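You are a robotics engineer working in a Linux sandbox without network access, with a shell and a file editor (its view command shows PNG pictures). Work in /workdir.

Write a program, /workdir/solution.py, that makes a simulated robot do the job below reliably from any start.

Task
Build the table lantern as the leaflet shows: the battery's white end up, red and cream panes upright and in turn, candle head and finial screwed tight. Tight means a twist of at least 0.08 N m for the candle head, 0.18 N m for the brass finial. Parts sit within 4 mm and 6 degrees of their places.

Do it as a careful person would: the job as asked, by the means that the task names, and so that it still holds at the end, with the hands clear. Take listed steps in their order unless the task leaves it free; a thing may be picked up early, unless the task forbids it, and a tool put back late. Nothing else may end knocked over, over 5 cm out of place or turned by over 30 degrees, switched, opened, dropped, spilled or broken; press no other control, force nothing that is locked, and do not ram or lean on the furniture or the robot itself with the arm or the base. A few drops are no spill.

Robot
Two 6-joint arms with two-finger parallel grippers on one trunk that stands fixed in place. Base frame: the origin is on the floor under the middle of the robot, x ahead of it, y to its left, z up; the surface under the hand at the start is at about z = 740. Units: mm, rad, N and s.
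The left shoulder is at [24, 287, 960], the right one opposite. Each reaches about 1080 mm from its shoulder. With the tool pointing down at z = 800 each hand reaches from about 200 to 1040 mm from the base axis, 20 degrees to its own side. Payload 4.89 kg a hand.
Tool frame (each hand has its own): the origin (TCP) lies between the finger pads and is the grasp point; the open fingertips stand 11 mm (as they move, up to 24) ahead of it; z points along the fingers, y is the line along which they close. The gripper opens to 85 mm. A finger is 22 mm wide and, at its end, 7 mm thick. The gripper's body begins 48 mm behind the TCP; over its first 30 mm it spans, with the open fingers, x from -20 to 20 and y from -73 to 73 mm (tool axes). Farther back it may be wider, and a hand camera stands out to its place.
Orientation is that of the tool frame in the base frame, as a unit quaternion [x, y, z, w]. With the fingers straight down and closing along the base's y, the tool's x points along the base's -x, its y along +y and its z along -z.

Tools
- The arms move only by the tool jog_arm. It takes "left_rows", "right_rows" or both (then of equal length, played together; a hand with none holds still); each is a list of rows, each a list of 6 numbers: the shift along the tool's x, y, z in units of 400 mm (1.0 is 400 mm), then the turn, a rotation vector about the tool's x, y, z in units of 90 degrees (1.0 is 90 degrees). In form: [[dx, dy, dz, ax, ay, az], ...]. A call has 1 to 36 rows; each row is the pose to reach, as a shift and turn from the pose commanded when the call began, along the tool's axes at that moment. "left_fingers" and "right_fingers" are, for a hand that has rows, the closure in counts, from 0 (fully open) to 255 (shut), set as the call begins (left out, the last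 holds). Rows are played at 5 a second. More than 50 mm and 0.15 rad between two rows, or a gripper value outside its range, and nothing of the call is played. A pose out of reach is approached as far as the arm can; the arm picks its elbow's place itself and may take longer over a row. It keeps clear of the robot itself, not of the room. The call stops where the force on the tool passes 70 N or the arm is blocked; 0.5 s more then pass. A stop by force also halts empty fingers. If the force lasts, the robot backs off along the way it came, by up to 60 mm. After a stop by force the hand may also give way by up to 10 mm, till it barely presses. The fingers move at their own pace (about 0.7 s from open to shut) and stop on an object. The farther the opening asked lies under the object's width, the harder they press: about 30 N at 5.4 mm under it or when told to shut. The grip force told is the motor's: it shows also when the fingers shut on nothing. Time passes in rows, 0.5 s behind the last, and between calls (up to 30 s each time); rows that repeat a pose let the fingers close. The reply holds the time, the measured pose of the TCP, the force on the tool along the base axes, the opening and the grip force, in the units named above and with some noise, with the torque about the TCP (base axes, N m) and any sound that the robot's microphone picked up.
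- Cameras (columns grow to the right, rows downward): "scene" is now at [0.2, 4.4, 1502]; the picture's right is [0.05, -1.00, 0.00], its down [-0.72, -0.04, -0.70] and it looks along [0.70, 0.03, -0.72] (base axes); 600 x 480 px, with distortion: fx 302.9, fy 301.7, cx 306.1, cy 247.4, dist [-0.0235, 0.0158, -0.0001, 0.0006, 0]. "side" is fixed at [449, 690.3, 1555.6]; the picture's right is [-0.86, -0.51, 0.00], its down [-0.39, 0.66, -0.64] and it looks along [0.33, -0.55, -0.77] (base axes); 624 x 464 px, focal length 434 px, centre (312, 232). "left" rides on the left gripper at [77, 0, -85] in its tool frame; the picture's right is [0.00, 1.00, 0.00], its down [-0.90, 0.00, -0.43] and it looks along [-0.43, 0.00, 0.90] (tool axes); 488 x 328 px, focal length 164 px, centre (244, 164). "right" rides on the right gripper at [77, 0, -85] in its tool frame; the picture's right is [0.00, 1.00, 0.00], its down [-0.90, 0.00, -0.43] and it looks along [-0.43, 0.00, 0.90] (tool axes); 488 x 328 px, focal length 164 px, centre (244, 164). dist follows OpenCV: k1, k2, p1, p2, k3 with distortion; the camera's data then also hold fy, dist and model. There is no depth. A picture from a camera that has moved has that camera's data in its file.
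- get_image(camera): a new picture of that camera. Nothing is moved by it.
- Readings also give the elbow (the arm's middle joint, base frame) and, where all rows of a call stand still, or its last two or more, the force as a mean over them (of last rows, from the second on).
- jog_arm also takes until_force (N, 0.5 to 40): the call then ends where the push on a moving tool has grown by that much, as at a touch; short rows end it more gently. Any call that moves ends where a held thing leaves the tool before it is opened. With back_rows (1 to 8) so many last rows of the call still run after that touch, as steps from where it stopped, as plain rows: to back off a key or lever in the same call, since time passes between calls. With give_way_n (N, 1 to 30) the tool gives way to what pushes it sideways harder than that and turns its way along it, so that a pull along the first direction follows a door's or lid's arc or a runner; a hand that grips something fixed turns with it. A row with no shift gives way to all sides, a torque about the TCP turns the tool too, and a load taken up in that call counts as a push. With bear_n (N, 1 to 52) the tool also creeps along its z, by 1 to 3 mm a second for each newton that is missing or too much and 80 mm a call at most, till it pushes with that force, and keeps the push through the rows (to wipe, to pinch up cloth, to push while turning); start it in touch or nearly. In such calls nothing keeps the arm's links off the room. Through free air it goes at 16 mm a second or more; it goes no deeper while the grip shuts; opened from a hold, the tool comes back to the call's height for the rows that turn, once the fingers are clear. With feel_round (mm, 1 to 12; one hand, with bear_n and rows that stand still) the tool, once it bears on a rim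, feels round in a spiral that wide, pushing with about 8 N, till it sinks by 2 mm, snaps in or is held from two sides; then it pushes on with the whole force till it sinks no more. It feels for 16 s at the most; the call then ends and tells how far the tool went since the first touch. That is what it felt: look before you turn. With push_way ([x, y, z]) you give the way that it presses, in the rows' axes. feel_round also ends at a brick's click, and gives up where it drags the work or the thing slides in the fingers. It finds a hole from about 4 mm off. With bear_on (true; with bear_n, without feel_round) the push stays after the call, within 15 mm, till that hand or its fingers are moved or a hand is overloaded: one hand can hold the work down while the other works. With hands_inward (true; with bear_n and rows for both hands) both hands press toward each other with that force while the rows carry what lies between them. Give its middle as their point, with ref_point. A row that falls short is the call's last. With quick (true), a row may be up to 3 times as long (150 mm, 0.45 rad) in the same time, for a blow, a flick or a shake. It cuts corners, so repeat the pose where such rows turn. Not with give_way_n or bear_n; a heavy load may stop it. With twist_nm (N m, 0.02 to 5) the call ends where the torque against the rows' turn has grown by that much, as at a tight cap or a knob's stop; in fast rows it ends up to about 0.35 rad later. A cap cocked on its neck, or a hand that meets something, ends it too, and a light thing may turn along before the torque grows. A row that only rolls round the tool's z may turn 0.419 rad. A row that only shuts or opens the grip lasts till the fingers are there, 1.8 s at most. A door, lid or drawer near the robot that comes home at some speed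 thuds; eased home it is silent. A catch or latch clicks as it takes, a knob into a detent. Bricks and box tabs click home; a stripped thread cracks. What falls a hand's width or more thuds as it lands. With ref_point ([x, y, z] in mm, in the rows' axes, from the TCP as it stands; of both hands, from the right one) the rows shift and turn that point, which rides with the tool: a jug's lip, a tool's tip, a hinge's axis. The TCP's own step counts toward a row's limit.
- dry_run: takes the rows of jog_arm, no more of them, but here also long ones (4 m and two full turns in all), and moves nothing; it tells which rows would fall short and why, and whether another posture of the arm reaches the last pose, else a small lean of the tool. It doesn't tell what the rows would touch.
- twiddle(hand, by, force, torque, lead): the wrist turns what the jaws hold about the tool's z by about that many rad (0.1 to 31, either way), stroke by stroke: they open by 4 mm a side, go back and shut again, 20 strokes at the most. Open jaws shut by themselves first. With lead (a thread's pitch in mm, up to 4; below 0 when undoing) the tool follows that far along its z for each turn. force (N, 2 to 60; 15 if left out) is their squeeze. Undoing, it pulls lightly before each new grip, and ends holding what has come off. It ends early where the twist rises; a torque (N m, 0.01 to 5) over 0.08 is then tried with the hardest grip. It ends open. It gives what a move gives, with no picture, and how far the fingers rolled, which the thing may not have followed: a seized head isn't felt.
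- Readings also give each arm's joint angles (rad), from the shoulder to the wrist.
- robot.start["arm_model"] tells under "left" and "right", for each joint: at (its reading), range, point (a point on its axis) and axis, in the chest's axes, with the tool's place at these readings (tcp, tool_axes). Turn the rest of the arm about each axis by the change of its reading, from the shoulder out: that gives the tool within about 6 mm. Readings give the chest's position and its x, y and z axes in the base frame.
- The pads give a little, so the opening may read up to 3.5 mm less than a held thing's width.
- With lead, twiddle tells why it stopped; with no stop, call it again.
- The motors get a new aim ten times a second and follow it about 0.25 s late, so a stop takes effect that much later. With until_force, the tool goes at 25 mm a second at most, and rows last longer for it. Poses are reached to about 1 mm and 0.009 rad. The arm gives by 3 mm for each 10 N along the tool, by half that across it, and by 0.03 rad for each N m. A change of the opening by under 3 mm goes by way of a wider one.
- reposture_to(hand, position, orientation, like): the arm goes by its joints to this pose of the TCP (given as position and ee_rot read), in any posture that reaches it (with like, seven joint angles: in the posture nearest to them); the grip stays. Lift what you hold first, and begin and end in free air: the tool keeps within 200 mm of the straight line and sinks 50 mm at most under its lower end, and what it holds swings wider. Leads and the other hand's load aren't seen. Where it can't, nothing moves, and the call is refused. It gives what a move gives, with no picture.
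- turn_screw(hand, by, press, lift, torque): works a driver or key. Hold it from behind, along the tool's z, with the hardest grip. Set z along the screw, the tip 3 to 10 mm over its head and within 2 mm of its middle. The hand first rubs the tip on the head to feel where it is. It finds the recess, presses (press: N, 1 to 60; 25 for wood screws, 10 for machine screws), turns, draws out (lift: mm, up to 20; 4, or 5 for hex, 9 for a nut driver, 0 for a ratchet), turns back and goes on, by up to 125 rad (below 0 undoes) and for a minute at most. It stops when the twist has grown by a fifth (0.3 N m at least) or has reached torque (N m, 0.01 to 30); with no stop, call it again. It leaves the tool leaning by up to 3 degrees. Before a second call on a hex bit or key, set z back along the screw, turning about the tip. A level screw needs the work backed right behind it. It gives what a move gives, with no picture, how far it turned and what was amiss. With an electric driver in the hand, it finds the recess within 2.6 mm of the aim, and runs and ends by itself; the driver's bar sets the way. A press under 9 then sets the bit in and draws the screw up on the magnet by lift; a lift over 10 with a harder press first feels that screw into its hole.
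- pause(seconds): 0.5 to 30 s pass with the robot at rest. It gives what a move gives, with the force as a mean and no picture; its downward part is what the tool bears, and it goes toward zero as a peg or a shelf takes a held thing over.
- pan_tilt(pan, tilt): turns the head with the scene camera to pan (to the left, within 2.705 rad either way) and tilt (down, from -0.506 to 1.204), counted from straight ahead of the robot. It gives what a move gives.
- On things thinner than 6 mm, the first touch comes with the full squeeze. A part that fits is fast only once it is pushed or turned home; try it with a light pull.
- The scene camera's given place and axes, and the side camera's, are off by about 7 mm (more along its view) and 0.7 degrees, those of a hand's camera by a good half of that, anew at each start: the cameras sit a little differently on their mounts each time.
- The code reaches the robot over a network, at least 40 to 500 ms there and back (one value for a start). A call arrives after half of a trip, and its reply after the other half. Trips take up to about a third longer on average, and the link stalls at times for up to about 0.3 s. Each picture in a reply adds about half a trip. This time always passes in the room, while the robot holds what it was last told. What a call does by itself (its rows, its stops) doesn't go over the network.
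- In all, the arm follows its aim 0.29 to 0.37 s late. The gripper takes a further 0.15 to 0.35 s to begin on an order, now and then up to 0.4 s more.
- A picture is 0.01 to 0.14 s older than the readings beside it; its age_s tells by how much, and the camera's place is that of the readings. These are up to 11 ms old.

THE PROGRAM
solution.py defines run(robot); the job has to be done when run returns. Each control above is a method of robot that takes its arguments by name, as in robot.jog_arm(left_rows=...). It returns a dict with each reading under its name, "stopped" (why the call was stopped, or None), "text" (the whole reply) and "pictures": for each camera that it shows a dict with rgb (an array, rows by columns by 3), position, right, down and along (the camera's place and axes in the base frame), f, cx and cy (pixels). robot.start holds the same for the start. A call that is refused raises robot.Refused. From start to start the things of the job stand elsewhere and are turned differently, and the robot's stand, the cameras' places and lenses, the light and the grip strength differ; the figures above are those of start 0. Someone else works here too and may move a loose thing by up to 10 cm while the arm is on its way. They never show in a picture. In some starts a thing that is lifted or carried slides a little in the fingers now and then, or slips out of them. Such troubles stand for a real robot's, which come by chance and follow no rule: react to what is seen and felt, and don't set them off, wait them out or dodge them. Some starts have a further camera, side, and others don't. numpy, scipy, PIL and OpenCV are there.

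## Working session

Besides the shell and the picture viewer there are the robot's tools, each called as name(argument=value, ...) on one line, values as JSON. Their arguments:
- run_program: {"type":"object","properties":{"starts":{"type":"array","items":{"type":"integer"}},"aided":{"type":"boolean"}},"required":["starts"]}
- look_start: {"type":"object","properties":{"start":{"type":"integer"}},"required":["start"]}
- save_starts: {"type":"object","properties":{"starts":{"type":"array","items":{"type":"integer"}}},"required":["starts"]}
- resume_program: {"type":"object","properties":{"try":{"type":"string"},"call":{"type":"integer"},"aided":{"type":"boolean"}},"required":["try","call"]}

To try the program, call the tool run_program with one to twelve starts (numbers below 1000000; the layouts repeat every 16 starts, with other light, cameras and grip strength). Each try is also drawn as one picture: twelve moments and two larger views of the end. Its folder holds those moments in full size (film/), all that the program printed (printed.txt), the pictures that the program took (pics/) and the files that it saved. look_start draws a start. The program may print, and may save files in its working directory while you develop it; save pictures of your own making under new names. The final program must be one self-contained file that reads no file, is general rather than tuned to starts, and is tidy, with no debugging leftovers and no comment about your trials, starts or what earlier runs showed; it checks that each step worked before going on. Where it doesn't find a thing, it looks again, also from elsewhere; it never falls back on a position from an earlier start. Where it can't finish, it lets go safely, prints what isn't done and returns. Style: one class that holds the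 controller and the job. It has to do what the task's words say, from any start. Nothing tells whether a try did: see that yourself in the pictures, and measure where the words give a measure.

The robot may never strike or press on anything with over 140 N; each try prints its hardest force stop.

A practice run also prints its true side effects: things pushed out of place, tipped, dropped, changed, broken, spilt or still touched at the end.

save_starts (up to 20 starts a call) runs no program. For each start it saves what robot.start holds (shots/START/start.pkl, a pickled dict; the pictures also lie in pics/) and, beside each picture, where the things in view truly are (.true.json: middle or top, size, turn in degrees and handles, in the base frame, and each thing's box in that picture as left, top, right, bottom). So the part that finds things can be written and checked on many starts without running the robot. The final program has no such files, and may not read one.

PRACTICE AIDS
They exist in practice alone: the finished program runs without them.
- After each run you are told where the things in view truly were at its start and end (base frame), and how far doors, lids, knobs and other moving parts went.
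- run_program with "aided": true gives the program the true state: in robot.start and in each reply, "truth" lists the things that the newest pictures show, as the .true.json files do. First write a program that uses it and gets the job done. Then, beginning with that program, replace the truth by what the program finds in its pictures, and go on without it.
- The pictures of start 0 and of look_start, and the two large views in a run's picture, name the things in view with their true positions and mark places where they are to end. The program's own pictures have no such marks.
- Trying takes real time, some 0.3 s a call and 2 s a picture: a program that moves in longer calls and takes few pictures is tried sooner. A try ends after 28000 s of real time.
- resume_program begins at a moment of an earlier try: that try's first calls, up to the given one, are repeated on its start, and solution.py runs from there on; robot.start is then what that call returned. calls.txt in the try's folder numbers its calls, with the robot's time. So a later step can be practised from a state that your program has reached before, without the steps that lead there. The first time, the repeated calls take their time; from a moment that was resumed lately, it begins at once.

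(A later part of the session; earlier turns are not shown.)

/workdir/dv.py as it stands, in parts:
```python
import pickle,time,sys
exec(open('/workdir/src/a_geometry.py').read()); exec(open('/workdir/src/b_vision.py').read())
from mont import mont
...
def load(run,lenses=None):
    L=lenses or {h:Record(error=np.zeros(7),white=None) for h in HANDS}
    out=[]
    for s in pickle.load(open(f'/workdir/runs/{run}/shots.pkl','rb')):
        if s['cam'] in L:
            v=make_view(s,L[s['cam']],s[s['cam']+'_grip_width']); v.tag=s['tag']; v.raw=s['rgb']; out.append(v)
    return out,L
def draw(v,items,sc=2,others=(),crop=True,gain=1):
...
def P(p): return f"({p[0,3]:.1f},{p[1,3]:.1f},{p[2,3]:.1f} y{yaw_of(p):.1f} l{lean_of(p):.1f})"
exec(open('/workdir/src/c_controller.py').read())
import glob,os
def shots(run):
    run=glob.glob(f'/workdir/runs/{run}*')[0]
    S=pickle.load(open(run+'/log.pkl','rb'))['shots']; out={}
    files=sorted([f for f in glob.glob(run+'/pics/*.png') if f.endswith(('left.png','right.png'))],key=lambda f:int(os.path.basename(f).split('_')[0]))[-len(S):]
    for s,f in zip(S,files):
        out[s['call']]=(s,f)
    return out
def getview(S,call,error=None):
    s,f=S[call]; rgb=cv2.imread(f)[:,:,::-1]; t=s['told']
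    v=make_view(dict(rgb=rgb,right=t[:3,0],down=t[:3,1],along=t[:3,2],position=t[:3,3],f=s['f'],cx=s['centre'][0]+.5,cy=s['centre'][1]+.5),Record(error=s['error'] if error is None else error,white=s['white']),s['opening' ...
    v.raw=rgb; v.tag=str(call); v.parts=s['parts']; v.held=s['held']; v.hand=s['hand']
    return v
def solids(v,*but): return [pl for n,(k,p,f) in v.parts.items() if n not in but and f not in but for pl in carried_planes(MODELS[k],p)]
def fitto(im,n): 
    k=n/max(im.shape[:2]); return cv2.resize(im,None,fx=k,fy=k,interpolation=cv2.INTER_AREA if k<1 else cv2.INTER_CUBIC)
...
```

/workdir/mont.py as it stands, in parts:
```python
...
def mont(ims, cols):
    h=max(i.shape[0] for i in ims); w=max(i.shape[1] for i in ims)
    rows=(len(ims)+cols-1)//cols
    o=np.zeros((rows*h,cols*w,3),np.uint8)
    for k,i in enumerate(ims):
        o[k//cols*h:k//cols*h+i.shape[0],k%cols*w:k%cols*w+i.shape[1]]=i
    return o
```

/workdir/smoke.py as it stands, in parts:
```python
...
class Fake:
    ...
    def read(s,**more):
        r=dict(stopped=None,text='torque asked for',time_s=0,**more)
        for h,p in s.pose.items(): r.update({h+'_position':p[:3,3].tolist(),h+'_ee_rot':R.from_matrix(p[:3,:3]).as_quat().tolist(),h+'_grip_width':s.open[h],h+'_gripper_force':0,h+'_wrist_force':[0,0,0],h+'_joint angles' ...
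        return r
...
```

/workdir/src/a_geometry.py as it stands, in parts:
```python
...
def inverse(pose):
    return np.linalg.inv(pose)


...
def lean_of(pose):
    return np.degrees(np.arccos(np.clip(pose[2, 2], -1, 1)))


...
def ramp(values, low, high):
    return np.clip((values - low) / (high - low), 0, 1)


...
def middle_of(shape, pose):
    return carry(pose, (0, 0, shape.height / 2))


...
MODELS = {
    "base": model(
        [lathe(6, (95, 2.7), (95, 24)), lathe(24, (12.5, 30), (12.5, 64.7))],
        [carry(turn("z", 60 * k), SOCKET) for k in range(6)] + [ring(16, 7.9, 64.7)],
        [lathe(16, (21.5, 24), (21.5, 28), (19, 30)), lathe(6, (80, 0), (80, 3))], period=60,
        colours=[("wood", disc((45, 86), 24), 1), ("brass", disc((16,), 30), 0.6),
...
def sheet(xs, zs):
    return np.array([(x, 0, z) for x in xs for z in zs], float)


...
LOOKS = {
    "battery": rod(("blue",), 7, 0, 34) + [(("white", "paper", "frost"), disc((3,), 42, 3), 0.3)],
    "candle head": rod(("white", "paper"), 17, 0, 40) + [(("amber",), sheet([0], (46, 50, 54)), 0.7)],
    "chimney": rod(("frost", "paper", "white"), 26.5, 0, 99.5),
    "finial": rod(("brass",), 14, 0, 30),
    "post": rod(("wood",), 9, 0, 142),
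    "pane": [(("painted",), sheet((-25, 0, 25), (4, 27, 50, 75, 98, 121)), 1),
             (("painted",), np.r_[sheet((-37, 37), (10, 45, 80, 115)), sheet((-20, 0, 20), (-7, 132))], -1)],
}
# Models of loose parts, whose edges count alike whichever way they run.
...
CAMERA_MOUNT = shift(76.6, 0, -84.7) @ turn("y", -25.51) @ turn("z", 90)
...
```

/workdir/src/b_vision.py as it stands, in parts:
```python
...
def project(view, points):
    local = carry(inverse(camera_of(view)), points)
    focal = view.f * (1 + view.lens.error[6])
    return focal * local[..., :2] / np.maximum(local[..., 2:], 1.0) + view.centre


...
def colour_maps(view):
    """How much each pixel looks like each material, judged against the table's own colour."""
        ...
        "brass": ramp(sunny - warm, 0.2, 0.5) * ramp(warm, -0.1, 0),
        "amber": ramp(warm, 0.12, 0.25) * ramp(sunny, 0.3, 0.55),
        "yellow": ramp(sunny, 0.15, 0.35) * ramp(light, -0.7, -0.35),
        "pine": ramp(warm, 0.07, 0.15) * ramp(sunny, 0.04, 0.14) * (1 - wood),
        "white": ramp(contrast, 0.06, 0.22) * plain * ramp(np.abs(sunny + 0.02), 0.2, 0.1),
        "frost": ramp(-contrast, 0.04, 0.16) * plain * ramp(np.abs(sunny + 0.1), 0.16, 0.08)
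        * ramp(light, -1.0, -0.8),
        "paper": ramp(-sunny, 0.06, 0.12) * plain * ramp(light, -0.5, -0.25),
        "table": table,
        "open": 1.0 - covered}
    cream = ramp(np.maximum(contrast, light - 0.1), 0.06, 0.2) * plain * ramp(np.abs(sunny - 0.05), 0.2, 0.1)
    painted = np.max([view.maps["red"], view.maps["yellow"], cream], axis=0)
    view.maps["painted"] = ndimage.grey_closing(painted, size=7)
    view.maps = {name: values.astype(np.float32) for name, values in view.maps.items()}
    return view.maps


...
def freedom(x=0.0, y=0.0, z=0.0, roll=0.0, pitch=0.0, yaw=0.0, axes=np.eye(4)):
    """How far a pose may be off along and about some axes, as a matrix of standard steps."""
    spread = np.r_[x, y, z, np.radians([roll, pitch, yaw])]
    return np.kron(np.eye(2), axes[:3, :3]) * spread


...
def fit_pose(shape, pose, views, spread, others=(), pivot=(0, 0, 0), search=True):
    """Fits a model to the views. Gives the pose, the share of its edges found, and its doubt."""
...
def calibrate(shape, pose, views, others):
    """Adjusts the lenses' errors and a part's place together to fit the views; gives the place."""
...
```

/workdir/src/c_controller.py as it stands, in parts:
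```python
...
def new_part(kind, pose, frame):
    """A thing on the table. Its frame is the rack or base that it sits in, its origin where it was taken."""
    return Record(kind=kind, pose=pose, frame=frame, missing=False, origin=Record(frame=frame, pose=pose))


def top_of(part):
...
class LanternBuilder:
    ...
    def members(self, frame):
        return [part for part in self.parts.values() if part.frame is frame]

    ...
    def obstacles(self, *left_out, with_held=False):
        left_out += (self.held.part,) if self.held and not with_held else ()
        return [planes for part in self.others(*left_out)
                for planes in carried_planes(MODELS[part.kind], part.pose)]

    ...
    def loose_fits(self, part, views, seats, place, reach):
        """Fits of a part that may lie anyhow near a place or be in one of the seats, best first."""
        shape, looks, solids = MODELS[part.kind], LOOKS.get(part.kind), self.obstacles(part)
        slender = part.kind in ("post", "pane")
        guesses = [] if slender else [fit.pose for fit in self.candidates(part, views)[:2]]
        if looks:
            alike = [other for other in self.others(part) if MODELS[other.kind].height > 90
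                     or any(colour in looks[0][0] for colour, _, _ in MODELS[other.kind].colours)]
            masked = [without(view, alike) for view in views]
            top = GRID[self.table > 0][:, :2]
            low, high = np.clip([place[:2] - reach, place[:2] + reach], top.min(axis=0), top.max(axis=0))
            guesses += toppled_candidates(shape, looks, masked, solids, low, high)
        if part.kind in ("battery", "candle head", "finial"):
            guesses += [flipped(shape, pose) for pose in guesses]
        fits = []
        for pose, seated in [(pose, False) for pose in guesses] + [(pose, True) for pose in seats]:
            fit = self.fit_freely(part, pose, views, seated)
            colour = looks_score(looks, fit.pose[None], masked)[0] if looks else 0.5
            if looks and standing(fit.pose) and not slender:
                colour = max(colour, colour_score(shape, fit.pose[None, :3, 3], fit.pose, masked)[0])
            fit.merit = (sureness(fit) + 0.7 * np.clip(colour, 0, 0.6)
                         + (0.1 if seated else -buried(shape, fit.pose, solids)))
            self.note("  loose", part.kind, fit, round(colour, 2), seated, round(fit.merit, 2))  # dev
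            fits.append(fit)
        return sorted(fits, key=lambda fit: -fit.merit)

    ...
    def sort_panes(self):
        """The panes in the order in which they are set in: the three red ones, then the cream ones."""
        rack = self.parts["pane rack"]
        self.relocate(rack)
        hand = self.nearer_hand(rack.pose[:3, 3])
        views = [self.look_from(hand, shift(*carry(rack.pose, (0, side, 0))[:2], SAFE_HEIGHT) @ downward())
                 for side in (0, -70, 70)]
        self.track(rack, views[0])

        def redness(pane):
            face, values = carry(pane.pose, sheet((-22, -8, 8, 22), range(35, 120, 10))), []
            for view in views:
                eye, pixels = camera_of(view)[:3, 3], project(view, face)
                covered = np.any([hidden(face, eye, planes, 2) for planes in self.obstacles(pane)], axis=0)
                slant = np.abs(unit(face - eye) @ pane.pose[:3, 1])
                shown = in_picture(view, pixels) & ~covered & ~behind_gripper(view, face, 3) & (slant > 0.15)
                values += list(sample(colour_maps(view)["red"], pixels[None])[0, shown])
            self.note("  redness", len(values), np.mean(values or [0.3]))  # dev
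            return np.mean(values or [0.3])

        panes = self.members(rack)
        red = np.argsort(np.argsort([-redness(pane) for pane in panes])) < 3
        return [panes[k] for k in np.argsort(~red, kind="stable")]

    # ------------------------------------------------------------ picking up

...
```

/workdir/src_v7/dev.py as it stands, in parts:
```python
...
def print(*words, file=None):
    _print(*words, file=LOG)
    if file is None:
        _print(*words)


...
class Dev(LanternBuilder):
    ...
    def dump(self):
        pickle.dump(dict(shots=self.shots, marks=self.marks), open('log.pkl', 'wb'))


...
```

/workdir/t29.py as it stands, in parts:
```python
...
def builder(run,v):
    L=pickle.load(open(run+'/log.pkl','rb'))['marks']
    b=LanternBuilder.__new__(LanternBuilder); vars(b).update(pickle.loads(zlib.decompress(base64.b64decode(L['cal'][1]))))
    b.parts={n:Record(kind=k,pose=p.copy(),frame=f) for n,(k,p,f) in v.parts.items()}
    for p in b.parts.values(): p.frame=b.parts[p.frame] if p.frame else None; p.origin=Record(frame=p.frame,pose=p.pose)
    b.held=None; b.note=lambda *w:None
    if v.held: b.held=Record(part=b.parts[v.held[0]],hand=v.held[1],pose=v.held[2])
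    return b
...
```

View /workdir/v/a.png

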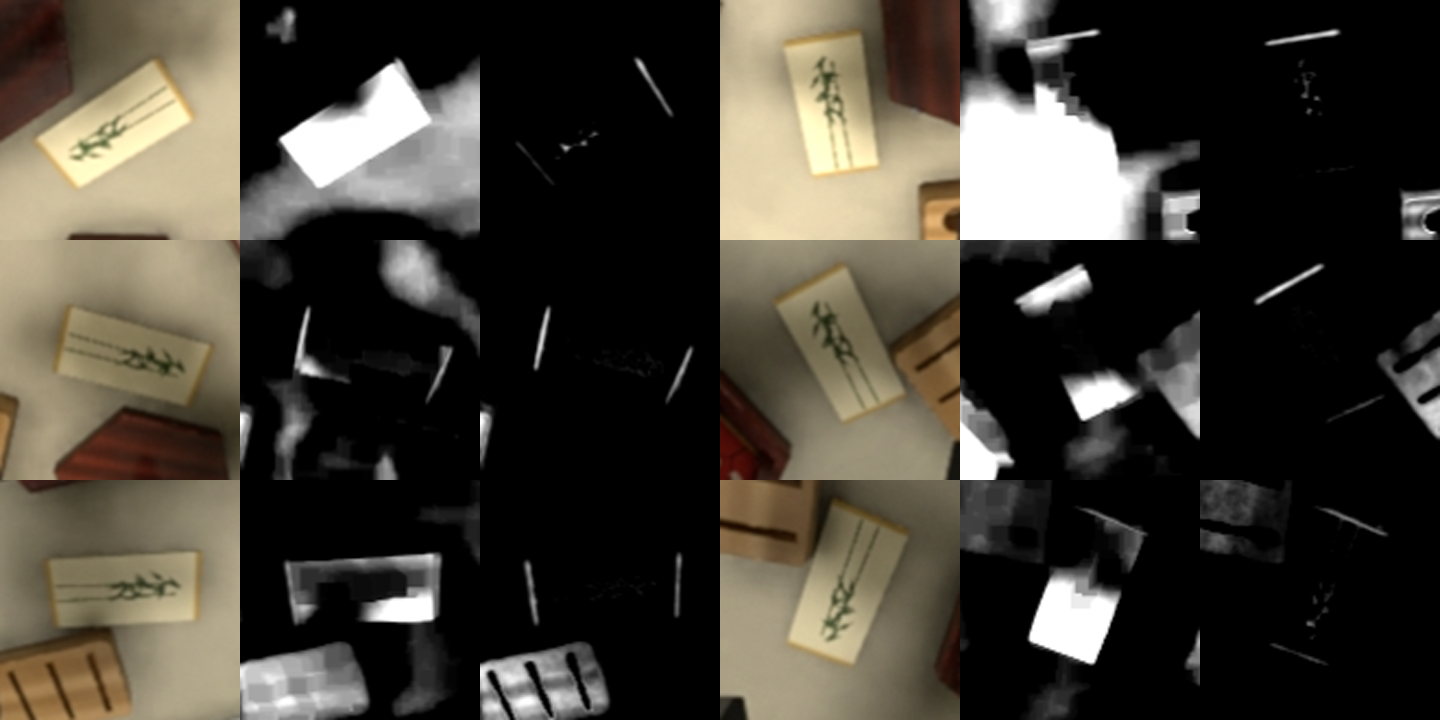

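```bash
cd /workdir; cat t30.py; python3 - <<'E'
import pickle
S=pickle.load(open('runs/032_start82/log.pkl','rb'))['shots']
s=[s for s in S if s['call']==843][0]
for t in s['truth']:
    if 'pane' in t['name']: print(t)
E
```

```text
# benchmark of loose_fits on recorded circles after drops: t30.py kind [show]
from dv import *
import re
from multiprocessing import Pool
from t29 import builder
def cases(kind):
    out=[]
    for run in sorted(glob.glob('/workdir/runs/02[5-9]*')+glob.glob('/workdir/runs/03*')):
        if not os.path.exists(run+'/log.pkl'): continue
        T=open(run+'/log.txt').read(); 
        for m in re.finditer(r'\[(\d+)\] DROP ('+kind+r'(?: \d)?) \d+ \d+ \((\S+),(\S+),(\S+) ',T):
            rest=T[m.end():]; end=re.search(r'FOUND|GAVE|Not fin',rest).start()
            cs=sorted({int(c) for c in re.findall(r'\[(\d+)\]   loose',rest[:end])})
            S=shots(os.path.basename(run)); keys=sorted(S); first=max(k for k in keys if k<int(m[1]))
            for j,c in enumerate(cs[:2]):
                three=[k for k in keys if k<=c][-3:]
                if len({S[k][0]['hand'] for k in three})==1: out.append((run,m[2],three,first,j))
    return out
def one(a):
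    run,name,cs,first,j=a; S=shots(os.path.basename(run)); views=[getview(S,c) for c in cs]; b=builder(run,views[0]); part=b.parts[name]
    for v in views: v.lens.white=views[0].lens.white
    place=np.mean([v.tool[:3,3] for v in views],axis=0); true=None
    seats=[]
    before=[S[k][0]['parts'][name] for k in sorted(S) if k<=first and name in S[k][0]['parts'] and not S[k][0]['held']]
    seats=[before[-1][1]]
    T=[np.array(t['centre']) for t in S[cs[-1]][0]['truth'] if part.kind in t['name'] and 'centre' in t]
    others=[middle_of(MODELS[p.kind],p.pose) for p in b.parts.values() if p.kind==part.kind and p is not part]
    T=[t for t in T if all(np.linalg.norm(t-o)>12 for o in others)]
    t0=time.time(); fits=b.loose_fits(part,views,seats,place,320); f=fits[0]; mid=middle_of(MODELS[part.kind],f.pose)
    true=min(T,key=lambda t:np.linalg.norm(t-mid)) if T else None
    e=np.linalg.norm(true-mid) if T else -1
    line=f"{run[-11:]} {name} {cs[-1]} c{j} err {e:5.1f} dist {np.linalg.norm(((true if T else mid)-place)[:2]):4.0f} mid {mid.round()} l{lean_of(f.pose):.0f} s{f.support:.2f} n{f.seen:.0f} m{f.merit:.2f} next {[round(float(x.merit),2) for x in fits[1:3]]} t{time.time()-t0:.0f}"+(f" true {true}" if e>5 else '')
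    return line,[fitto(draw(v,[(part.kind,f.pose)],3,b.obstacles(part),crop=True,gain=1.4),190) for v in views] if len(sys.argv)>2 else None
if __name__=='__main__':
    C=cases(sys.argv[1]); 
    if len(sys.argv)>3: C=[c for c in C if any(x in c[0][-11:]+':'+str(c[2][-1]) for x in sys.argv[3:])]
    R=Pool(2).map(one,C,1); print('\n'.join(r[0] for r in R))
    if len(sys.argv)>2: cv2.imwrite('v/a.png',mont([im for r in R for im in r[1]],6))
{'name': 'red lantern pane', 'centre': [748.0, 39.0, 828.0], 'size': [60.0, 4.0, 125.0], 'yaw': 84.0, 'tilt': 0, 'foot_top_z': [766.0, 891.0]}
{'name': 'cream lantern pane', 'centre': [858.0, 28.0, 742.0], 'size': [60.0, 4.0, 125.0], 'yaw': -14.0, 'tilt': 90, 'foot_top_z': [740.0, 744.0]}
{'name': 'red lantern pane', 'centre': [659.0, 103.0, 828.0], 'size': [60.0, 4.0, 125.0], 'yaw': 25.0, 'tilt': 0, 'foot_top_z': [766.0, 891.0]}
{'name': 'cream lantern pane', 'centre': [917.0, -151.0, 808.0], 'size': [60.0, 4.0, 125.0], 'yaw': -3.0, 'tilt': 3, 'foot_top_z': [746.0, 871.0]}
{'name': 'red lantern pane', 'centre': [649.0, -5.0, 828.0], 'size': [60.0, 4.0, 125.0], 'yaw': -37.0, 'tilt': 0, 'foot_top_z': [766.0, 891.0]}
{'name': 'cream lantern pane', 'centre': [915.0, -186.0, 808.0], 'size': [60.0, 4.0, 125.0], 'yaw': -3.0, 'tilt': 3, 'foot_top_z': [746.0, 871.0]}
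```

```bash
cd /workdir; export OMP_NUM_THREADS=1 OPENBLAS_NUM_THREADS=1; cat > t37.py <<'E'
# benchmark of loose_fits for panes: t37.py cream|red [show ids]
from dv import *
import re
from multiprocessing import Pool
from t29 import builder
def cases():
    if os.path.exists('v/panecases.pkl'): return pickle.load(open('v/panecases.pkl','rb'))
    out=[]
    for run in sorted(glob.glob('/workdir/runs/026*')+glob.glob('/workdir/runs/032*')+glob.glob('/workdir/runs/03[3-9]*')):
        T=open(run+'/log.txt').read(); S=shots(os.path.basename(run)); keys=sorted(S); done=[]
        for c in sorted({int(c) for c in re.findall(r'\[(\d+)\]   loose pane',T)}):
            three=[k for k in keys if k<=c][-3:]
            if len({S[k][0]['hand'] for k in three})>1 or not S[c][0]['truth']: continue
            s=S[c][0]; names=[n for n,(k,p,f) in s['parts'].items() if k=='pane' and p[2,3]==0]
            held=[S[k][0]['held'][0] for k in keys if k<c and S[k][0]['held']]
            if not names: continue
            name=held[-1] if held[-1] in names else names[-1]
            others=[middle_of(MODELS[k],p) for n,(k,p,f) in s['parts'].items() if k=='pane' and n!=name]
            Tr=[t for k in three for t in S[k][0]['truth'] if 'pane' in t['name'] and 'rack' not in t['name'] and all(np.linalg.norm(t['centre']-o)>12 for o in others)]
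            place=np.mean([(S[k][0]['told']@inverse(CAMERA_MOUNT))[:3,3] for k in three],axis=0)
            Tr=[t for t in Tr if np.linalg.norm((t['centre']-place)[:2])<220 and t['centre'][2]>700]
            if len({tuple(t['centre']) for t in Tr})!=1 or sum(np.linalg.norm(np.array(Tr[0]['centre'])-d)<3 for d in done)>1: continue
            done.append(np.array(Tr[0]['centre']))
            origin=[S[k][0]['parts'][name] for k in keys if k<c and name in S[k][0]['parts'] and S[k][0]['parts'][name][2]=='pane rack'][-1][1]
            out.append((run,name,three,Tr[0],place,origin))
    pickle.dump(out,open('v/panecases.pkl','wb')); return out
def one(a):
    run,name,cs,t,place,origin=a; S=shots(os.path.basename(run)); views=[getview(S,c) for c in cs]; b=builder(run,views[0]); part=b.parts[name]
    for p in b.parts.values(): p.looks=LOOKS.get(p.kind)
    part.looks=LOOKS.get(t['name'].split()[0]+' pane',part.looks)
    t0=time.time(); fits=b.loose_fits(part,views,[origin],place,320); f=fits[0]; mid=middle_of(MODELS[part.kind],f.pose); e=np.linalg.norm(t['centre']-mid)
    line=f"{run[-11:]} {cs[-1]} err {e:5.1f} d{np.linalg.norm((t['centre']-place)[:2]):4.0f} true {t['centre']} t{t['tilt']} l{lean_of(f.pose):.0f} s{f.support:.2f} n{f.seen:.0f} m{f.merit:.2f} next {[round(float(x.merit),2) for x in fits[1:3]]} {time.time()-t0:.0f}s"
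    return e,line,[fitto(draw(v,[(part.kind,f.pose)],3,b.obstacles(part),crop=True,gain=1.4),190) for v in views] if len(sys.argv)>2 else None,f
if __name__=='__main__':
    C=[c for c in cases() if sys.argv[1] in c[3]['name']]
    if len(sys.argv)>3: C=[c for c in C if any(x in c[0][-11:]+':'+str(c[2][-1]) for x in sys.argv[3:])]
    R=Pool(2).map(one,C,1); print('\n'.join(r[1] for r in R if r[0]>4 or r[3].merit<0.75 or r[3].support<0.56)); print(sum(r[0]<=4 for r in R),'of',len(R), 'merit',np.percentile([r[3].merit for r in R if r[0]<=4],[0,10,50]))
    if len(sys.argv)>2: cv2.imwrite('v/a.png',mont([im for r in R for im in r[2]],6))
E
time python3 t37.py cream
```

```text
026_start40 627 err   5.7 d  33 true [802.0, -128.0, 813.0] t9 l9 s0.85 n130 m0.84 next [0.49, 0.43] 8s
026_start40 635 err   5.4 d   9 true [802.0, -128.0, 813.0] t9 l10 s0.85 n227 m0.89 next [0.63, 0.62] 9s
026_start42 823 err 350.0 d   2 true [807.0, -270.0, 808.0] t5 l90 s0.88 n240 m1.20 next [1.19, 0.87] 10s
026_start45 880 err 142.7 d  15 true [737.0, -301.0, 770.0] t90 l175 s0.90 n62 m0.63 next [0.52, 0.01] 7s
026_start46 654 err  13.4 d  74 true [843.0, -189.0, 759.0] t90 l90 s0.75 n268 m0.82 next [0.73, 0.5] 9s
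026_start49 633 err 238.0 d  30 true [685.0, 74.0, 828.0] t9 l90 s0.84 n222 m1.16 next [0.66, 0.54] 9s
026_start49 666 err 350.2 d 191 true [685.0, 74.0, 828.0] t9 l12 s0.53 n81 m0.52 next [0.48, 0.44] 9s
032_start75 742 err 277.3 d  23 true [686.0, -22.0, 828.0] t3 l114 s0.81 n90 m0.54 next [0.47, 0.4] 7s
032_start77 617 err 371.2 d  80 true [846.0, -183.0, 808.0] t4 l3 s0.66 n24 m0.36 next [0.27, 0.1] 5s
032_start77 638 err 308.5 d  83 true [846.0, -183.0, 808.0] t4 l143 s0.52 n48 m0.31 next [0.29, 0.27] 5s
032_start78 734 err  70.8 d 120 true [913.0, -200.0, 808.0] t0 l90 s0.51 n267 m0.37 next [0.34, 0.28] 10s
032_start78 754 err 303.2 d  90 true [913.0, -200.0, 808.0] t0 l141 s0.28 n78 m0.13 next [0.1, 0.07] 7s
032_start78 875 err 288.2 d  13 true [665.0, -106.0, 770.0] t90 l2 s1.00 n17 m0.58 next [0.41, 0.4] 8s
032_start81 630 err   2.1 d  60 true [826.0, -275.0, 808.0] t5 l5 s0.66 n125 m0.69 next [0.35, 0.28] 9s
032_start81 656 err  35.7 d 115 true [823.0, -267.0, 808.0] t5 l175 s0.81 n121 m0.63 next [0.36, 0.27] 8s
032_start81 663 err 753.9 d   1 true [823.0, -267.0, 808.0] t5 l3 s0.25 n33 m0.25 next [0.15] 4s
032_start82 838 err   2.0 d 133 true [858.0, 28.0, 742.0] t90 l90 s0.38 n267 m0.69 next [0.44, 0.4] 9s
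032_start82 845 err   6.1 d  23 true [858.0, 28.0, 742.0] t90 l90 s0.37 n331 m0.41 next [0.37, 0.35] 8s
032_start84 713 err 141.4 d 186 true [721.0, 18.0, 801.0] t14 l178 s0.61 n100 m0.52 next [0.42, 0.31] 6s
032_start85 574 err 297.8 d  35 true [614.0, 106.0, 828.0] t2 l31 s0.54 n116 m0.40 next [0.36, 0.27] 10s
032_start86 547 err 188.6 d 111 true [875.0, -42.0, 808.0] t5 l5 s0.38 n105 m0.32 next [0.25, 0.22] 8s
032_start86 554 err 753.6 d  28 true [875.0, -42.0, 808.0] t5 l0 s0.00 n40 m0.10 next [] 3s
032_start86 574 err   9.6 d 122 true [875.0, -52.0, 808.0] t5 l4 s0.76 n105 m0.55 next [0.36, -0.24] 8s
032_start86 594 err  28.5 d 103 true [875.0, -52.0, 808.0] t5 l4 s0.92 n121 m0.64 next [0.18] 5s
37 of 59 merit [0.69 0.8  1.17]
real	4m2.707s
user	7m42.206s
sys	0m10.551s
```

```bash
cd /workdir; p(){ awk -v a=$2 -v b=$3 '{ if (match($0,/^\[[0-9]+\]/)) c=substr($0,2,RLENGTH-2)+0; if (c>=a && c<=b) print }' runs/032_start$1/log.txt | grep -v "SHORT\|MARK\|touch$" | cut -c1-125; }; p 86 520 556; p 86 596 612; echo; p 77 595 612; echo; p 81 637 650
```

```text
[528]   loose pane (646.3,216.6,806.8 y87.0 l108.4) s0.23 n122 0.13 False 0.29
[528]   loose pane (683.1,234.7,742.0 y26.6 l90.0) s0.02 n149 0.06 False 0.06
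[528]   loose pane (556.9,-0.5,751.1 y-19.7 l25.8) s0.47 n93 0.07 False 0.43
[528]   loose pane (614.2,-3.2,766.2 y-105.1 l15.2) s0.53 n138 -0.07 True 0.56
[528]   loose pane (880.3,-30.5,746.2 y21.0 l4.1) s0.75 n138 0.05 True 0.79
[528] FOUND pane (880.3,-30.5,746.2 y21.0 l4.1) [881.84 -34.76 808.56] 0.79 True
[528] plan pane 1 2 False
[528] plan pane 1 0 False
[528] plan drag right (854.8,-41.2,895.0 y-0.0 l155.0) [-84.85 -84.85   0.  ] 108
[531]   track pane rack (861.3,19.1,740.0 y21.0 l0.0) s0.94 n300 [-0.03  0.13]
[531]   in rack (880.3,-30.1,746.2 y21.5 l4.4) s0.95 n97 [-0.03  0.22  0.02]
[531]   in rack (892.6,-63.0,746.0 y20.7 l2.7) s0.95 n91 [ 0.18  0.1  -0.  ]
[535]   pressed (854.2,-40.8,893.0 y-0.1 l154.9) [-0.7, 1.4, 0.5]
[536]   dragged (828.6,-67.8,893.1 y0.1 l154.9) [-1.0, 3.3, 5.6]
[537]   dragged (805.7,-97.9,878.1 y0.0 l155.0) [0.8, -0.5, 0.2]
[538]   dragged (784.8,-125.6,862.7 y0.0 l155.0) [0.9, 1.3, -0.5]
[547]   loose pane (610.0,-25.4,824.6 y131.1 l133.2) s0.59 n95 0.05 False 0.38
[547]   loose pane (593.9,-41.2,869.4 y154.6 l179.4) s0.74 n97 0.09 False 0.65
[547]   loose pane (596.0,-54.2,742.5 y91.5 l72.8) s0.58 n73 0.05 False 0.5
[547]   loose pane (874.1,-38.6,746.7 y27.9 l4.3) s0.79 n182 0.01 True 0.82
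[554]   loose pane (873.9,-38.8,747.4 y28.2 l4.0) s0.68 n205 0.1 True 0.8
[554] FOUND pane (873.9,-38.8,747.4 y28.2 l4.0) [875.68 -42.76 809.73] 0.8 True
[554] plan pane 1 2 False
[554] plan pane 2 2 False
[554] plan pane 1 0 False
[554] plan drag right (848.9,-49.7,896.2 y-0.0 l155.0) [ -45.92 -110.87    0.  ] 99
[603]   loose pane (880.3,-37.6,745.3 y17.9 l6.1) s0.55 n183 0.02 True 0.6

[595]   track base (695.1,19.7,740.0 y-25.5 l0.0) s0.91 n423 [ 0.28 -0.13]
[595] SEATED pane (722.4,76.6,765.8 y154.6 l0.0) s1.00 n69 [ 0.07  0.04 -0.17]
[595] plan pane 1 2 False
[595] plan pane 60 2 False
[595] plan pane 1 0 False
[595] plan drag right (831.3,-177.3,897.3 y-0.0 l180.0) [-73.91  30.61   0.  ] 85
[601]   track pane rack (863.3,-129.2,740.0 y-15.6 l0.0) s0.93 n288 [-0.16  0.02]
[601]   in rack (849.0,-179.6,746.0 y-15.7 l2.3) s0.82 n87 [0.05 0.1  0.  ]
[601]   in rack (839.7,-213.7,746.0 y-15.6 l2.7) s0.99 n105 [-0.    0.03 -0.  ]
[607]   pressed (831.1,-177.2,894.8 y-0.1 l179.9) [0.7, 0.7, -0.1]
[608]   dragged (793.7,-161.9,893.6 y-0.1 l179.9) [-0.9, -0.2, -0.1]
[609]   dragged (756.8,-147.1,875.1 y-0.1 l179.9) [0.0, 0.1, -0.7]

[637]   loose pane (607.7,42.6,766.0 y-84.7 l0.0) s0.00 n0 0.0 True 0.1
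[637]   loose pane (826.5,-270.5,747.3 y10.5 l4.5) s0.77 n214 0.08 True 0.86
[637] FOUND pane (826.5,-270.5,747.3 y10.5 l4.5) [ 827.05 -275.33  809.64] 0.86 True
[637] plan pane 1 2 False
[637] plan pane 56 2 False
[637] plan pane 1 0 False
[637] plan drag right (809.1,-276.6,898.3 y-0.0 l180.0) [-110.87   45.92    0.  ] 76
[639]   track pane rack (816.7,-219.8,740.0 y10.2 l0.0) s0.92 n281 [ 0.26 -0.38]
[639]   in rack (826.2,-271.0,747.3 y10.5 l4.4) s0.94 n88 [-0.65 -0.17 -0.01]
[639]   in rack (831.5,-306.5,746.0 y10.1 l3.4) s0.93 n88 [-0.04 -0.17  0.01]
[644]   pressed (808.9,-276.0,894.7 y-0.2 l179.8) [-0.1, -0.3, 0.8]
[645]   dragged (772.2,-260.7,894.6 y-0.2 l179.8) [0.0, 0.8, -0.9]
[646]   dragged (735.0,-244.6,875.9 y-0.2 l179.8) [0.3, 0.0, -0.5]
[647]   dragged (698.1,-230.4,857.7 y-0.2 l179.8) [0.5, 0.5, -0.5]
```

```bash
cd /workdir; export OMP_NUM_THREADS=1 OPENBLAS_NUM_THREADS=1; python3 - <<'E'
def sub(path, old, new):
    s=open(path).read(); assert s.count(old)==1,(s.count(old),old); open(path,'w').write(s.replace(old,new))
A,B,C='src/a_geometry.py','src/b_vision.py','src/c_controller.py'
sub(B,'''        "table": table,
        "open": 1.0 - covered}
    cream = ramp(np.maximum(contrast, light - 0.1), 0.06, 0.2) * plain * ramp(np.abs(sunny - 0.05), 0.2, 0.1)
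    painted = np.max([view.maps["red"], view.maps["yellow"], cream], axis=0)
    view.maps["painted"] = ndimage.grey_closing(painted, size=7)
''','''        "leaf": ndimage.grey_dilation(ramp(ndimage.black_tophat(light, 7), 0.12, 0.3)
                                      * ramp(-warm, -0.01, 0.03) * ramp(sunny, 0.08, 0.18), 5),
        "trim": ndimage.grey_dilation(ramp(ndimage.white_tophat(sunny, 7), 0.06, 0.18)
                                      * ramp(warm, -0.02, 0.02) * ramp(light, -0.9, -0.6), 3),
        "table": table,
        "open": 1.0 - covered}
    view.maps["painted"] = ndimage.grey_closing(np.maximum(view.maps["red"], view.maps["yellow"]), 7)
''')
sub(A,'''    "pane": [(("painted",), sheet((-25, 0, 25), (4, 27, 50, 75, 98, 121)), 1),
             (("painted",), np.r_[sheet((-37, 37), (10, 45, 80, 115)), sheet((-20, 0, 20), (-7, 132))], -1)],
''','''    "red pane": [(("painted",), sheet((-25, 0, 25), (4, 27, 50, 75, 98, 121)), 1),
                 (("painted",), sheet((-37, 37), (10, 45, 80, 115)), -0.6),
                 (("painted",), sheet((-20, 0, 20), (-7, 132)), -0.4)],
    "cream pane": [(("leaf",), sheet((-6, 6), (62, 74, 86, 98)), 0.6),
                   (("trim",), sheet((-26, -9, 9, 26), (2.5, 122.5)), 0.5),
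                   (("leaf", "trim"), np.r_[sheet((-26, 26), (20, 50, 80, 105)), sheet((-40, 40), (2.5, 122.5))],
                    -0.5)],
''')
sub(C,'''    """A thing on the table. Its frame is the rack or base that it sits in, its origin where it was taken."""
    return Record(kind=kind, pose=pose, frame=frame, missing=False, origin=Record(frame=frame, pose=pose))
''','''    """A thing on the table. Its frame is the rack or base that it sits in, its origin where it was taken."""
    return Record(kind=kind, pose=pose, frame=frame, missing=False, looks=LOOKS.get(kind),
                  origin=Record(frame=frame, pose=pose))
''')
sub(C,'''shape, looks, solids = MODELS[part.kind], LOOKS.get(part.kind), self.obstacles(part)''','''shape, looks, solids = MODELS[part.kind], part.looks, self.obstacles(part)''')
sub(C,'''        panes = self.members(rack)
        red = np.argsort(np.argsort([-redness(pane) for pane in panes])) < 3
''','''        panes = self.members(rack)
        red = np.argsort(np.argsort([-redness(pane) for pane in panes])) < 3
        for pane, is_red in zip(panes, red):
            pane.looks = LOOKS["red pane" if is_red else "cream pane"]
''')
E
cat > t36.py <<'E'
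from dv import *
import t37
C=[c for c in t37.cases() if 'cream' in c[3]['name']]
ims=[]
for run,name,cs,t,place,origin in C[::4]:
    S=shots(os.path.basename(run)); v=getview(S,cs[1]); m=colour_maps(v); px=project(v,np.array(t['centre'],float))
    cut=lambda im: fitto(cv2.getRectSubPix(im,(110,110),(float(px[0]),float(px[1]))),200)
    ims+= [cut((np.asarray(v.raw)[:,:,::-1]*1.2).clip(0,255).astype(np.uint8)),cut((np.dstack([0*m['leaf'],m['leaf'],m['trim']])*255).astype(np.uint8))]
cv2.imwrite('v/a.png',mont(ims,8))
E
python3 t36.py
```

```text
(no output)
```

View /workdir/v/a.png

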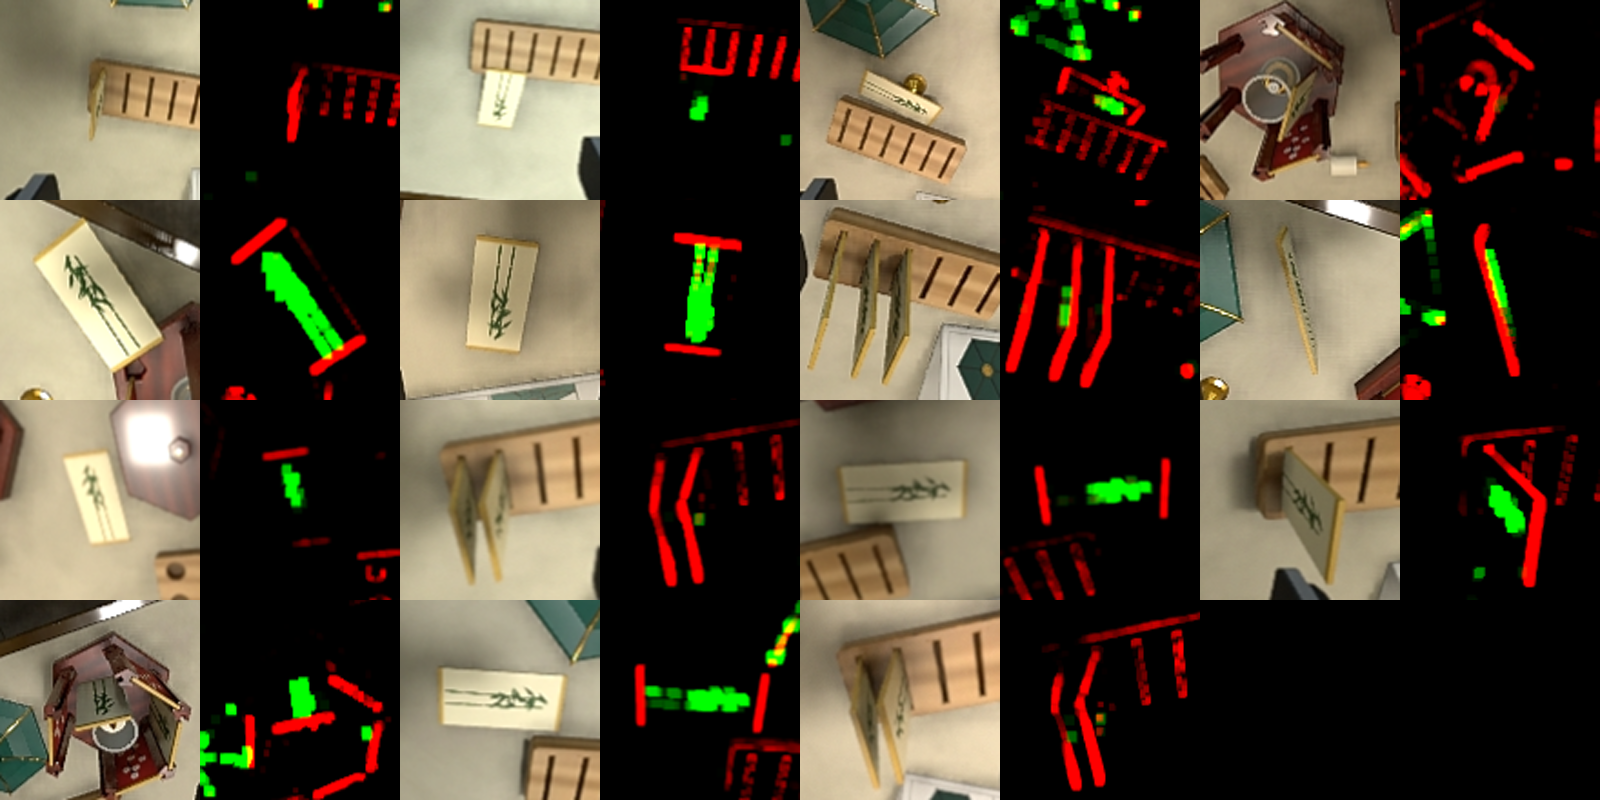

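```bash
cd /workdir; export OMP_NUM_THREADS=1 OPENBLAS_NUM_THREADS=1; python3 - <<'E'
def sub(path, old, new):
    s=open(path).read(); assert s.count(old)==1,(s.count(old),old); open(path,'w').write(s.replace(old,new))
A,B,C='src/a_geometry.py','src/b_vision.py','src/c_controller.py'
sub(A,'''    "cream pane": [(("leaf",), sheet((-6, 6), (62, 74, 86, 98)), 0.6),
                   (("trim",), sheet((-26, -9, 9, 26), (2.5, 122.5)), 0.5),
                   (("leaf", "trim"), np.r_[sheet((-26, 26), (20, 50, 80, 105)), sheet((-40, 40), (2.5, 122.5))],
                    -0.5)],
''','''    "cream pane": [(("leaf", "green"), sheet((-6, 6), (62, 74, 86, 98)), 0.6),
                   (("trim",), sheet((-26, -9, 9, 26), (2.5, 122.5)), 0.6),
                   (("leaf",), sheet((-26, 26), (20, 50, 80, 105)), -0.3),
                   (("trim",), sheet((-40, 40), (2.5, 122.5)), -0.2)],
''')
E
time python3 t37.py cream
```

```text
026_start40 627 err   5.7 d  33 true [802.0, -128.0, 813.0] t9 l9 s0.85 n130 m1.22 next [0.98, 0.52] 8s
026_start40 635 err   5.4 d   9 true [802.0, -128.0, 813.0] t9 l10 s0.85 n227 m1.31 next [1.17, 0.46] 7s
026_start45 880 err 198.8 d  15 true [737.0, -301.0, 770.0] t90 l1 s0.58 n52 m0.58 next [0.56, 0.19] 8s
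026_start49 633 err 325.3 d  30 true [685.0, 74.0, 828.0] t9 l9 s0.65 n86 m0.74 next [0.37, 0.36] 9s
026_start49 666 err 350.2 d 191 true [685.0, 74.0, 828.0] t9 l12 s0.53 n81 m0.63 next [] 2s
032_start75 742 err 298.4 d  23 true [686.0, -22.0, 828.0] t3 l88 s0.63 n189 m0.57 next [0.55, 0.48] 8s
032_start77 617 err 132.4 d  80 true [846.0, -183.0, 808.0] t4 l91 s0.15 n280 m0.17 next [0.1, -0.0] 9s
032_start78 754 err 160.3 d  90 true [913.0, -200.0, 808.0] t0 l86 s0.31 n331 m0.34 next [0.18, 0.1] 8s
032_start81 656 err 275.1 d 115 true [823.0, -267.0, 808.0] t5 l90 s0.86 n102 m0.64 next [0.12, 0.03] 8s
032_start81 663 err 280.5 d   1 true [823.0, -267.0, 808.0] t5 l90 s0.81 n58 m0.71 next [0.25, 0.07] 8s
032_start82 838 err   1.7 d 133 true [858.0, 28.0, 742.0] t90 l90 s0.37 n267 m0.47 next [0.42, 0.35] 7s
032_start82 845 err   6.1 d  23 true [858.0, 28.0, 742.0] t90 l90 s0.37 n331 m0.59 next [0.37] 5s
032_start84 713 err  33.9 d 186 true [721.0, 18.0, 801.0] t14 l5 s0.66 n160 m0.57 next [0.51, 0.49] 8s
032_start85 574 err 143.9 d  35 true [614.0, 106.0, 828.0] t2 l139 s0.57 n194 m0.68 next [0.36, 0.31] 9s
032_start86 547 err 754.4 d 111 true [875.0, -42.0, 808.0] t5 l1 s0.17 n60 m0.24 next [0.12, 0.07] 8s
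032_start86 554 err 246.3 d  28 true [875.0, -42.0, 808.0] t5 l90 s0.54 n263 m0.59 next [0.1, 0.05] 9s
032_start86 574 err 755.8 d 122 true [875.0, -52.0, 808.0] t5 l4 s0.34 n57 m0.36 next [0.03, 0.01] 10s
032_start86 594 err 754.7 d 103 true [875.0, -52.0, 808.0] t5 l11 s0.16 n21 m0.19 next [0.16, -0.08] 6s
42 of 59 merit [0.47 0.92 1.23]
real	4m5.199s
user	7m49.767s
sys	0m8.316s
```

```bash
cd /workdir; export OMP_NUM_THREADS=1 OPENBLAS_NUM_THREADS=1; grep "calibrated" runs/032_start82/log.txt runs/032_start79/log.txt| cut -c1-200; sed -i 's/crop=True,gain=1.4),190)/crop=True,gain=1.4),250)/' t37.py; python3 t37.py cream show start82:838 start82:845 start45:880 start49:633 start75:742 start84:713 start85:574 start78:754
```

```text
runs/032_start82/log.txt:[37] calibrated left 10 [  0.52   0.89  -0.51  -5.95  -6.18 -12.57   0.51] [0.38 0.23 0.36 0.19 0.27 0.26 0.52 0.83 0.33 0.91]
runs/032_start82/log.txt:[61] calibrated left 10 [ -0.95   2.67  -1.57  -0.35  -3.24 -11.39   0.54] [0.39 0.14 0.37 0.2  0.39 0.32 0.65 0.67 0.35 0.9 ]
runs/032_start82/log.txt:[85] calibrated left 10 [ -1.2    2.93  -0.75   1.43  -3.28 -14.29  -0.54] [0.42 0.24 0.29 0.19 0.4  0.35 0.72 0.68 0.36 0.8 ]
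runs/032_start82/log.txt:[100] calibrated right 4 [  0.71   1.7  -10.49  -1.27  -1.03  -7.07   0.41] [0.96 0.83 0.91 0.88]
runs/032_start82/log.txt:[179] calibrated left 10 [ 0.43  1.75  0.63 -2.16 -0.78 -2.68  0.48] [0.22 0.37 0.28 0.27 0.28 0.17 0.53 0.9  0.36 0.93]
runs/032_start82/log.txt:[203] calibrated left 10 [ 0.2   2.4   1.76 -3.61 -2.43 -1.01  0.17] [0.46 0.35 0.26 0.33 0.29 0.29 0.62 0.92 0.39 0.95]
runs/032_start82/log.txt:[227] calibrated left 10 [ 0.56  1.72  1.45 -2.54  0.45 -5.4   0.05] [0.19 0.4  0.3  0.28 0.24 0.18 0.55 0.91 0.37 0.94]
runs/032_start82/log.txt:[254] calibrated right 10 [  0.99   2.22 -10.1   -0.21  -1.14  -6.16   0.17] [0.95 0.91 0.95 0.92 0.89 0.92 0.88 0.95 0.93 0.95]
runs/032_start79/log.txt:[35] calibrated left 10 [ 1.03 -4.02 -1.13 -8.58  4.54 -1.16 -0.1 ] [0.91 0.9  0.93 0.9  0.83 0.9  0.88 0.89 0.9  0.84]
runs/032_start79/log.txt:[48] calibrated right 4 [ 0.44  3.61  0.85  2.05  6.48 -6.95  0.3 ] [0.92 0.85 0.86 0.79]
runs/032_start79/log.txt:[145] calibrated right 10 [ 1.48  4.01  0.96  2.43  1.07 -2.16  0.26] [0.89 0.87 0.89 0.86 0.83 0.89 0.84 0.89 0.91 0.9 ]
026_start45 880 err 198.8 d  15 true [737.0, -301.0, 770.0] t90 l1 s0.58 n52 m0.58 next [0.56, 0.19] 10s
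026_start49 633 err 325.3 d  30 true [685.0, 74.0, 828.0] t9 l9 s0.65 n86 m0.74 next [0.37, 0.36] 11s
032_start75 742 err 298.4 d  23 true [686.0, -22.0, 828.0] t3 l88 s0.63 n189 m0.57 next [0.55, 0.48] 11s
032_start78 754 err 160.3 d  90 true [913.0, -200.0, 808.0] t0 l86 s0.31 n331 m0.34 next [0.18, 0.1] 10s
032_start82 838 err   1.7 d 133 true [858.0, 28.0, 742.0] t90 l90 s0.37 n267 m0.47 next [0.42, 0.35] 10s
032_start82 845 err   6.1 d  23 true [858.0, 28.0, 742.0] t90 l90 s0.37 n331 m0.59 next [0.37] 6s
032_start84 713 err  33.9 d 186 true [721.0, 18.0, 801.0] t14 l5 s0.66 n160 m0.57 next [0.51, 0.49] 9s
032_start85 574 err 143.9 d  35 true [614.0, 106.0, 828.0] t2 l139 s0.57 n194 m0.68 next [0.36, 0.31] 9s
1 of 8 merit [0.47 0.47 0.47]
```

```bash
cd /workdir; export OMP_NUM_THREADS=1 OPENBLAS_NUM_THREADS=1; grep -h "calibrated" runs/0{25,26,30,32}*/log.txt | python3 -c "
import sys,re,numpy as np
np.set_printoptions(suppress=True,precision=2,linewidth=160)
E=[];bad=0
for l in sys.stdin:
    a,b=[np.array(x.split(),float) for x in re.findall(r'\[([^\]]*)\]',l)[1:3]]
    if b.min()>0.6 and len(b)>8: E.append(a)
    elif b.min()<=0.6: print(l[:150].strip())
E=np.array(E); print(len(E),E.std(0),abs(E).max(0))"; sed -n 1,36p runs/032_start82/log.txt | grep "track base" | cut -c1-100; cat > t38.py <<'E'
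from dv import *
S=shots('032_start82'); cs=[k for k in sorted(S) if k<=37][-10:]; L=Record(error=np.zeros(7),white=None)
views=[getview(S,c) for c in cs]
for v in views: v.lens=L
pose=views[-1].parts['base'][1]; sol=solids(views[-1],'base'); print(P(pose))
for z in (0,-8,8,-14,14):
    L.error=np.array([0,0,z,0,0,0,0.]); p=calibrate(MODELS['base'],pose,views,sol)
    print(z,L.error*(1,1,1,1e3,1e3,1e3,100),P(p),np.array([fit_pose(MODELS["base"], p, [v], freedom(0.3, 0.3), sol, search=False).support for v in views]))
cv2.imwrite('v/a.png',mont([fitto(draw(v,[('base',p)],3,sol,gain=1.4),300) for v in views],5))
E
python3 t38.py
```

```text
[124] calibrated right 7 [ 1.77  0.22 -1.88  8.23 -2.62 -2.94  0.88] [0.58 0.87 0.9  0.88 0.93 0.96 0.93]
[47] calibrated right 4 [  3.82  -6.5   -0.71 -10.63 -10.46 -17.97   3.11] [0.86 0.53 0.61 0.43]
[64] calibrated right 4 [-2.76 -5.74 -4.82 -0.73 13.23  8.35  2.4 ] [0.88 0.48 0.48 0.51]
[49] calibrated right 5 [  4.57  -0.85  -5.45 -17.73 -18.6   -9.66   3.1 ] [0.6  0.39 0.43 0.62 0.68]
[68] calibrated right 5 [  3.97  -1.51  -4.53 -20.32 -17.1   -9.79   2.91] [0.57 0.36 0.41 0.66 0.7 ]
[87] calibrated right 5 [  3.67  -1.47  -5.15 -19.94 -15.64  -9.47   3.09] [0.59 0.39 0.4  0.66 0.67]
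[187] calibrated right 10 [-0.92  3.4   7.33 -6.42  4.02 -1.44 -0.71] [0.88 0.74 0.83 0.77 0.7  0.6  0.62 0.71 0.81 0.77]
[37] calibrated left 10 [  0.52   0.89  -0.51  -5.95  -6.18 -12.57   0.51] [0.38 0.23 0.36 0.19 0.27 0.26 0.52 0.83 0.33 0.91]
[61] calibrated left 10 [ -0.95   2.67  -1.57  -0.35  -3.24 -11.39   0.54] [0.39 0.14 0.37 0.2  0.39 0.32 0.65 0.67 0.35 0.9 ]
[85] calibrated left 10 [ -1.2    2.93  -0.75   1.43  -3.28 -14.29  -0.54] [0.42 0.24 0.29 0.19 0.4  0.35 0.72 0.68 0.36 0.8 ]
[179] calibrated left 10 [ 0.43  1.75  0.63 -2.16 -0.78 -2.68  0.48] [0.22 0.37 0.28 0.27 0.28 0.17 0.53 0.9  0.36 0.93]
[203] calibrated left 10 [ 0.2   2.4   1.76 -3.61 -2.43 -1.01  0.17] [0.46 0.35 0.26 0.33 0.29 0.29 0.62 0.92 0.39 0.95]
[227] calibrated left 10 [ 0.56  1.72  1.45 -2.54  0.45 -5.4   0.05] [0.19 0.4  0.3  0.28 0.24 0.18 0.55 0.91 0.37 0.94]
[48] calibrated right 4 [  3.82   6.15   5.42  10.56 -23.82  -5.6   -3.45] [0.91 0.81 0.61 0.47]
93 [2.02 2.58 4.95 3.75 4.26 2.77 0.2 ] [ 5.52  6.52 11.21 12.7  10.5   7.    0.52]
[17]   track base (828.6,147.6,740.0 y-32.0 l0.0) s0.87 n141 [ 1.8  -0.22]
[19]   track base (838.3,150.9,740.0 y-31.9 l0.0) s0.88 n151 [9.73 3.3 ]
[21]   track base (843.8,141.9,740.0 y-31.8 l0.0) s0.94 n154 [ 5.49 -9.05]
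[23]   track base (839.7,149.8,740.0 y-31.8 l0.0) s0.88 n160 [-4.08  7.89]
[25]   track base (833.9,151.2,740.0 y-31.6 l0.0) s0.62 n173 [-5.82  1.39]
[28]   track base (829.3,146.9,740.0 y-31.8 l0.0) s0.86 n159 [-4.64 -4.28]
[31]   track base (828.1,139.7,740.0 y-31.7 l0.0) s0.52 n172 [-1.21 -7.16]
[33]   track base (831.3,136.7,740.0 y-31.8 l0.0) s0.86 n159 [ 3.24 -3.  ]
[35]   track base (840.6,136.7,740.0 y-31.8 l0.0) s0.91 n162 [ 9.29 -0.01]
[37]   track base (829.3,136.8,740.0 y-31.9 l0.0) s0.94 n147 [-11.26   0.11]
[39]   track base (828.8,147.8,740.0 y-31.8 l0.0) s0.94 n153 [-0.52 10.93]
[41]   track base (828.9,147.6,740.0 y-32.1 l0.0) s0.87 n142 [ 0.04 -0.14]
[43]   track base (838.5,150.8,740.0 y-32.0 l0.0) s0.88 n151 [9.63 3.18]
[45]   track base (843.8,142.0,740.0 y-31.8 l0.0) s0.93 n154 [ 5.35 -8.83]
[47]   track base (839.6,149.8,740.0 y-31.8 l0.0) s0.89 n160 [-4.28  7.79]
[49]   track base (834.5,151.1,740.0 y-31.5 l0.0) s0.56 n173 [-5.08  1.37]
[52]   track base (829.3,147.0,740.0 y-31.8 l0.0) s0.89 n160 [-5.17 -4.16]
[55]   track base (828.0,139.6,740.0 y-31.7 l0.0) s0.51 n171 [-1.28 -7.34]
(840.6,136.7,740.0 y-31.8 l0.0)
0 [ -2.39  -2.82   0.99 -23.87   8.06   7.01  -0.56] (838.7,138.8,740.0 y-31.8 l0.0) [0.27 0.38 0.76 0.29 0.26 0.15 0.3  0.33 0.77 0.4 ]
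-8 [  0.52  -5.55  -1.74 -35.7   -5.32  -8.45  -0.9 ] (838.6,139.6,740.0 y-31.5 l0.0) [0.36 0.29 0.71 0.21 0.32 0.25 0.25 0.34 0.54 0.42]
8 [  1.2   -0.52   5.4  -23.31 -11.95 -15.16  -1.61] (836.6,142.1,740.0 y-31.1 l0.0) [0.77 0.78 0.9  0.7  0.64 0.67 0.49 0.7  0.88 0.8 ]
-14 [  1.73  -3.49  -1.93 -32.38 -16.2   -4.11  -3.65] (839.2,138.3,740.0 y-31.5 l0.0) [0.34 0.43 0.5  0.29 0.44 0.37 0.36 0.31 0.4  0.46]
14 [ -0.39   1.95   0.8  -16.35  -8.92  -5.82   0.82] (836.0,142.8,740.0 y-31.6 l0.0) [0.85 0.83 0.92 0.72 0.72 0.71 0.68 0.79 0.86 0.86]
```

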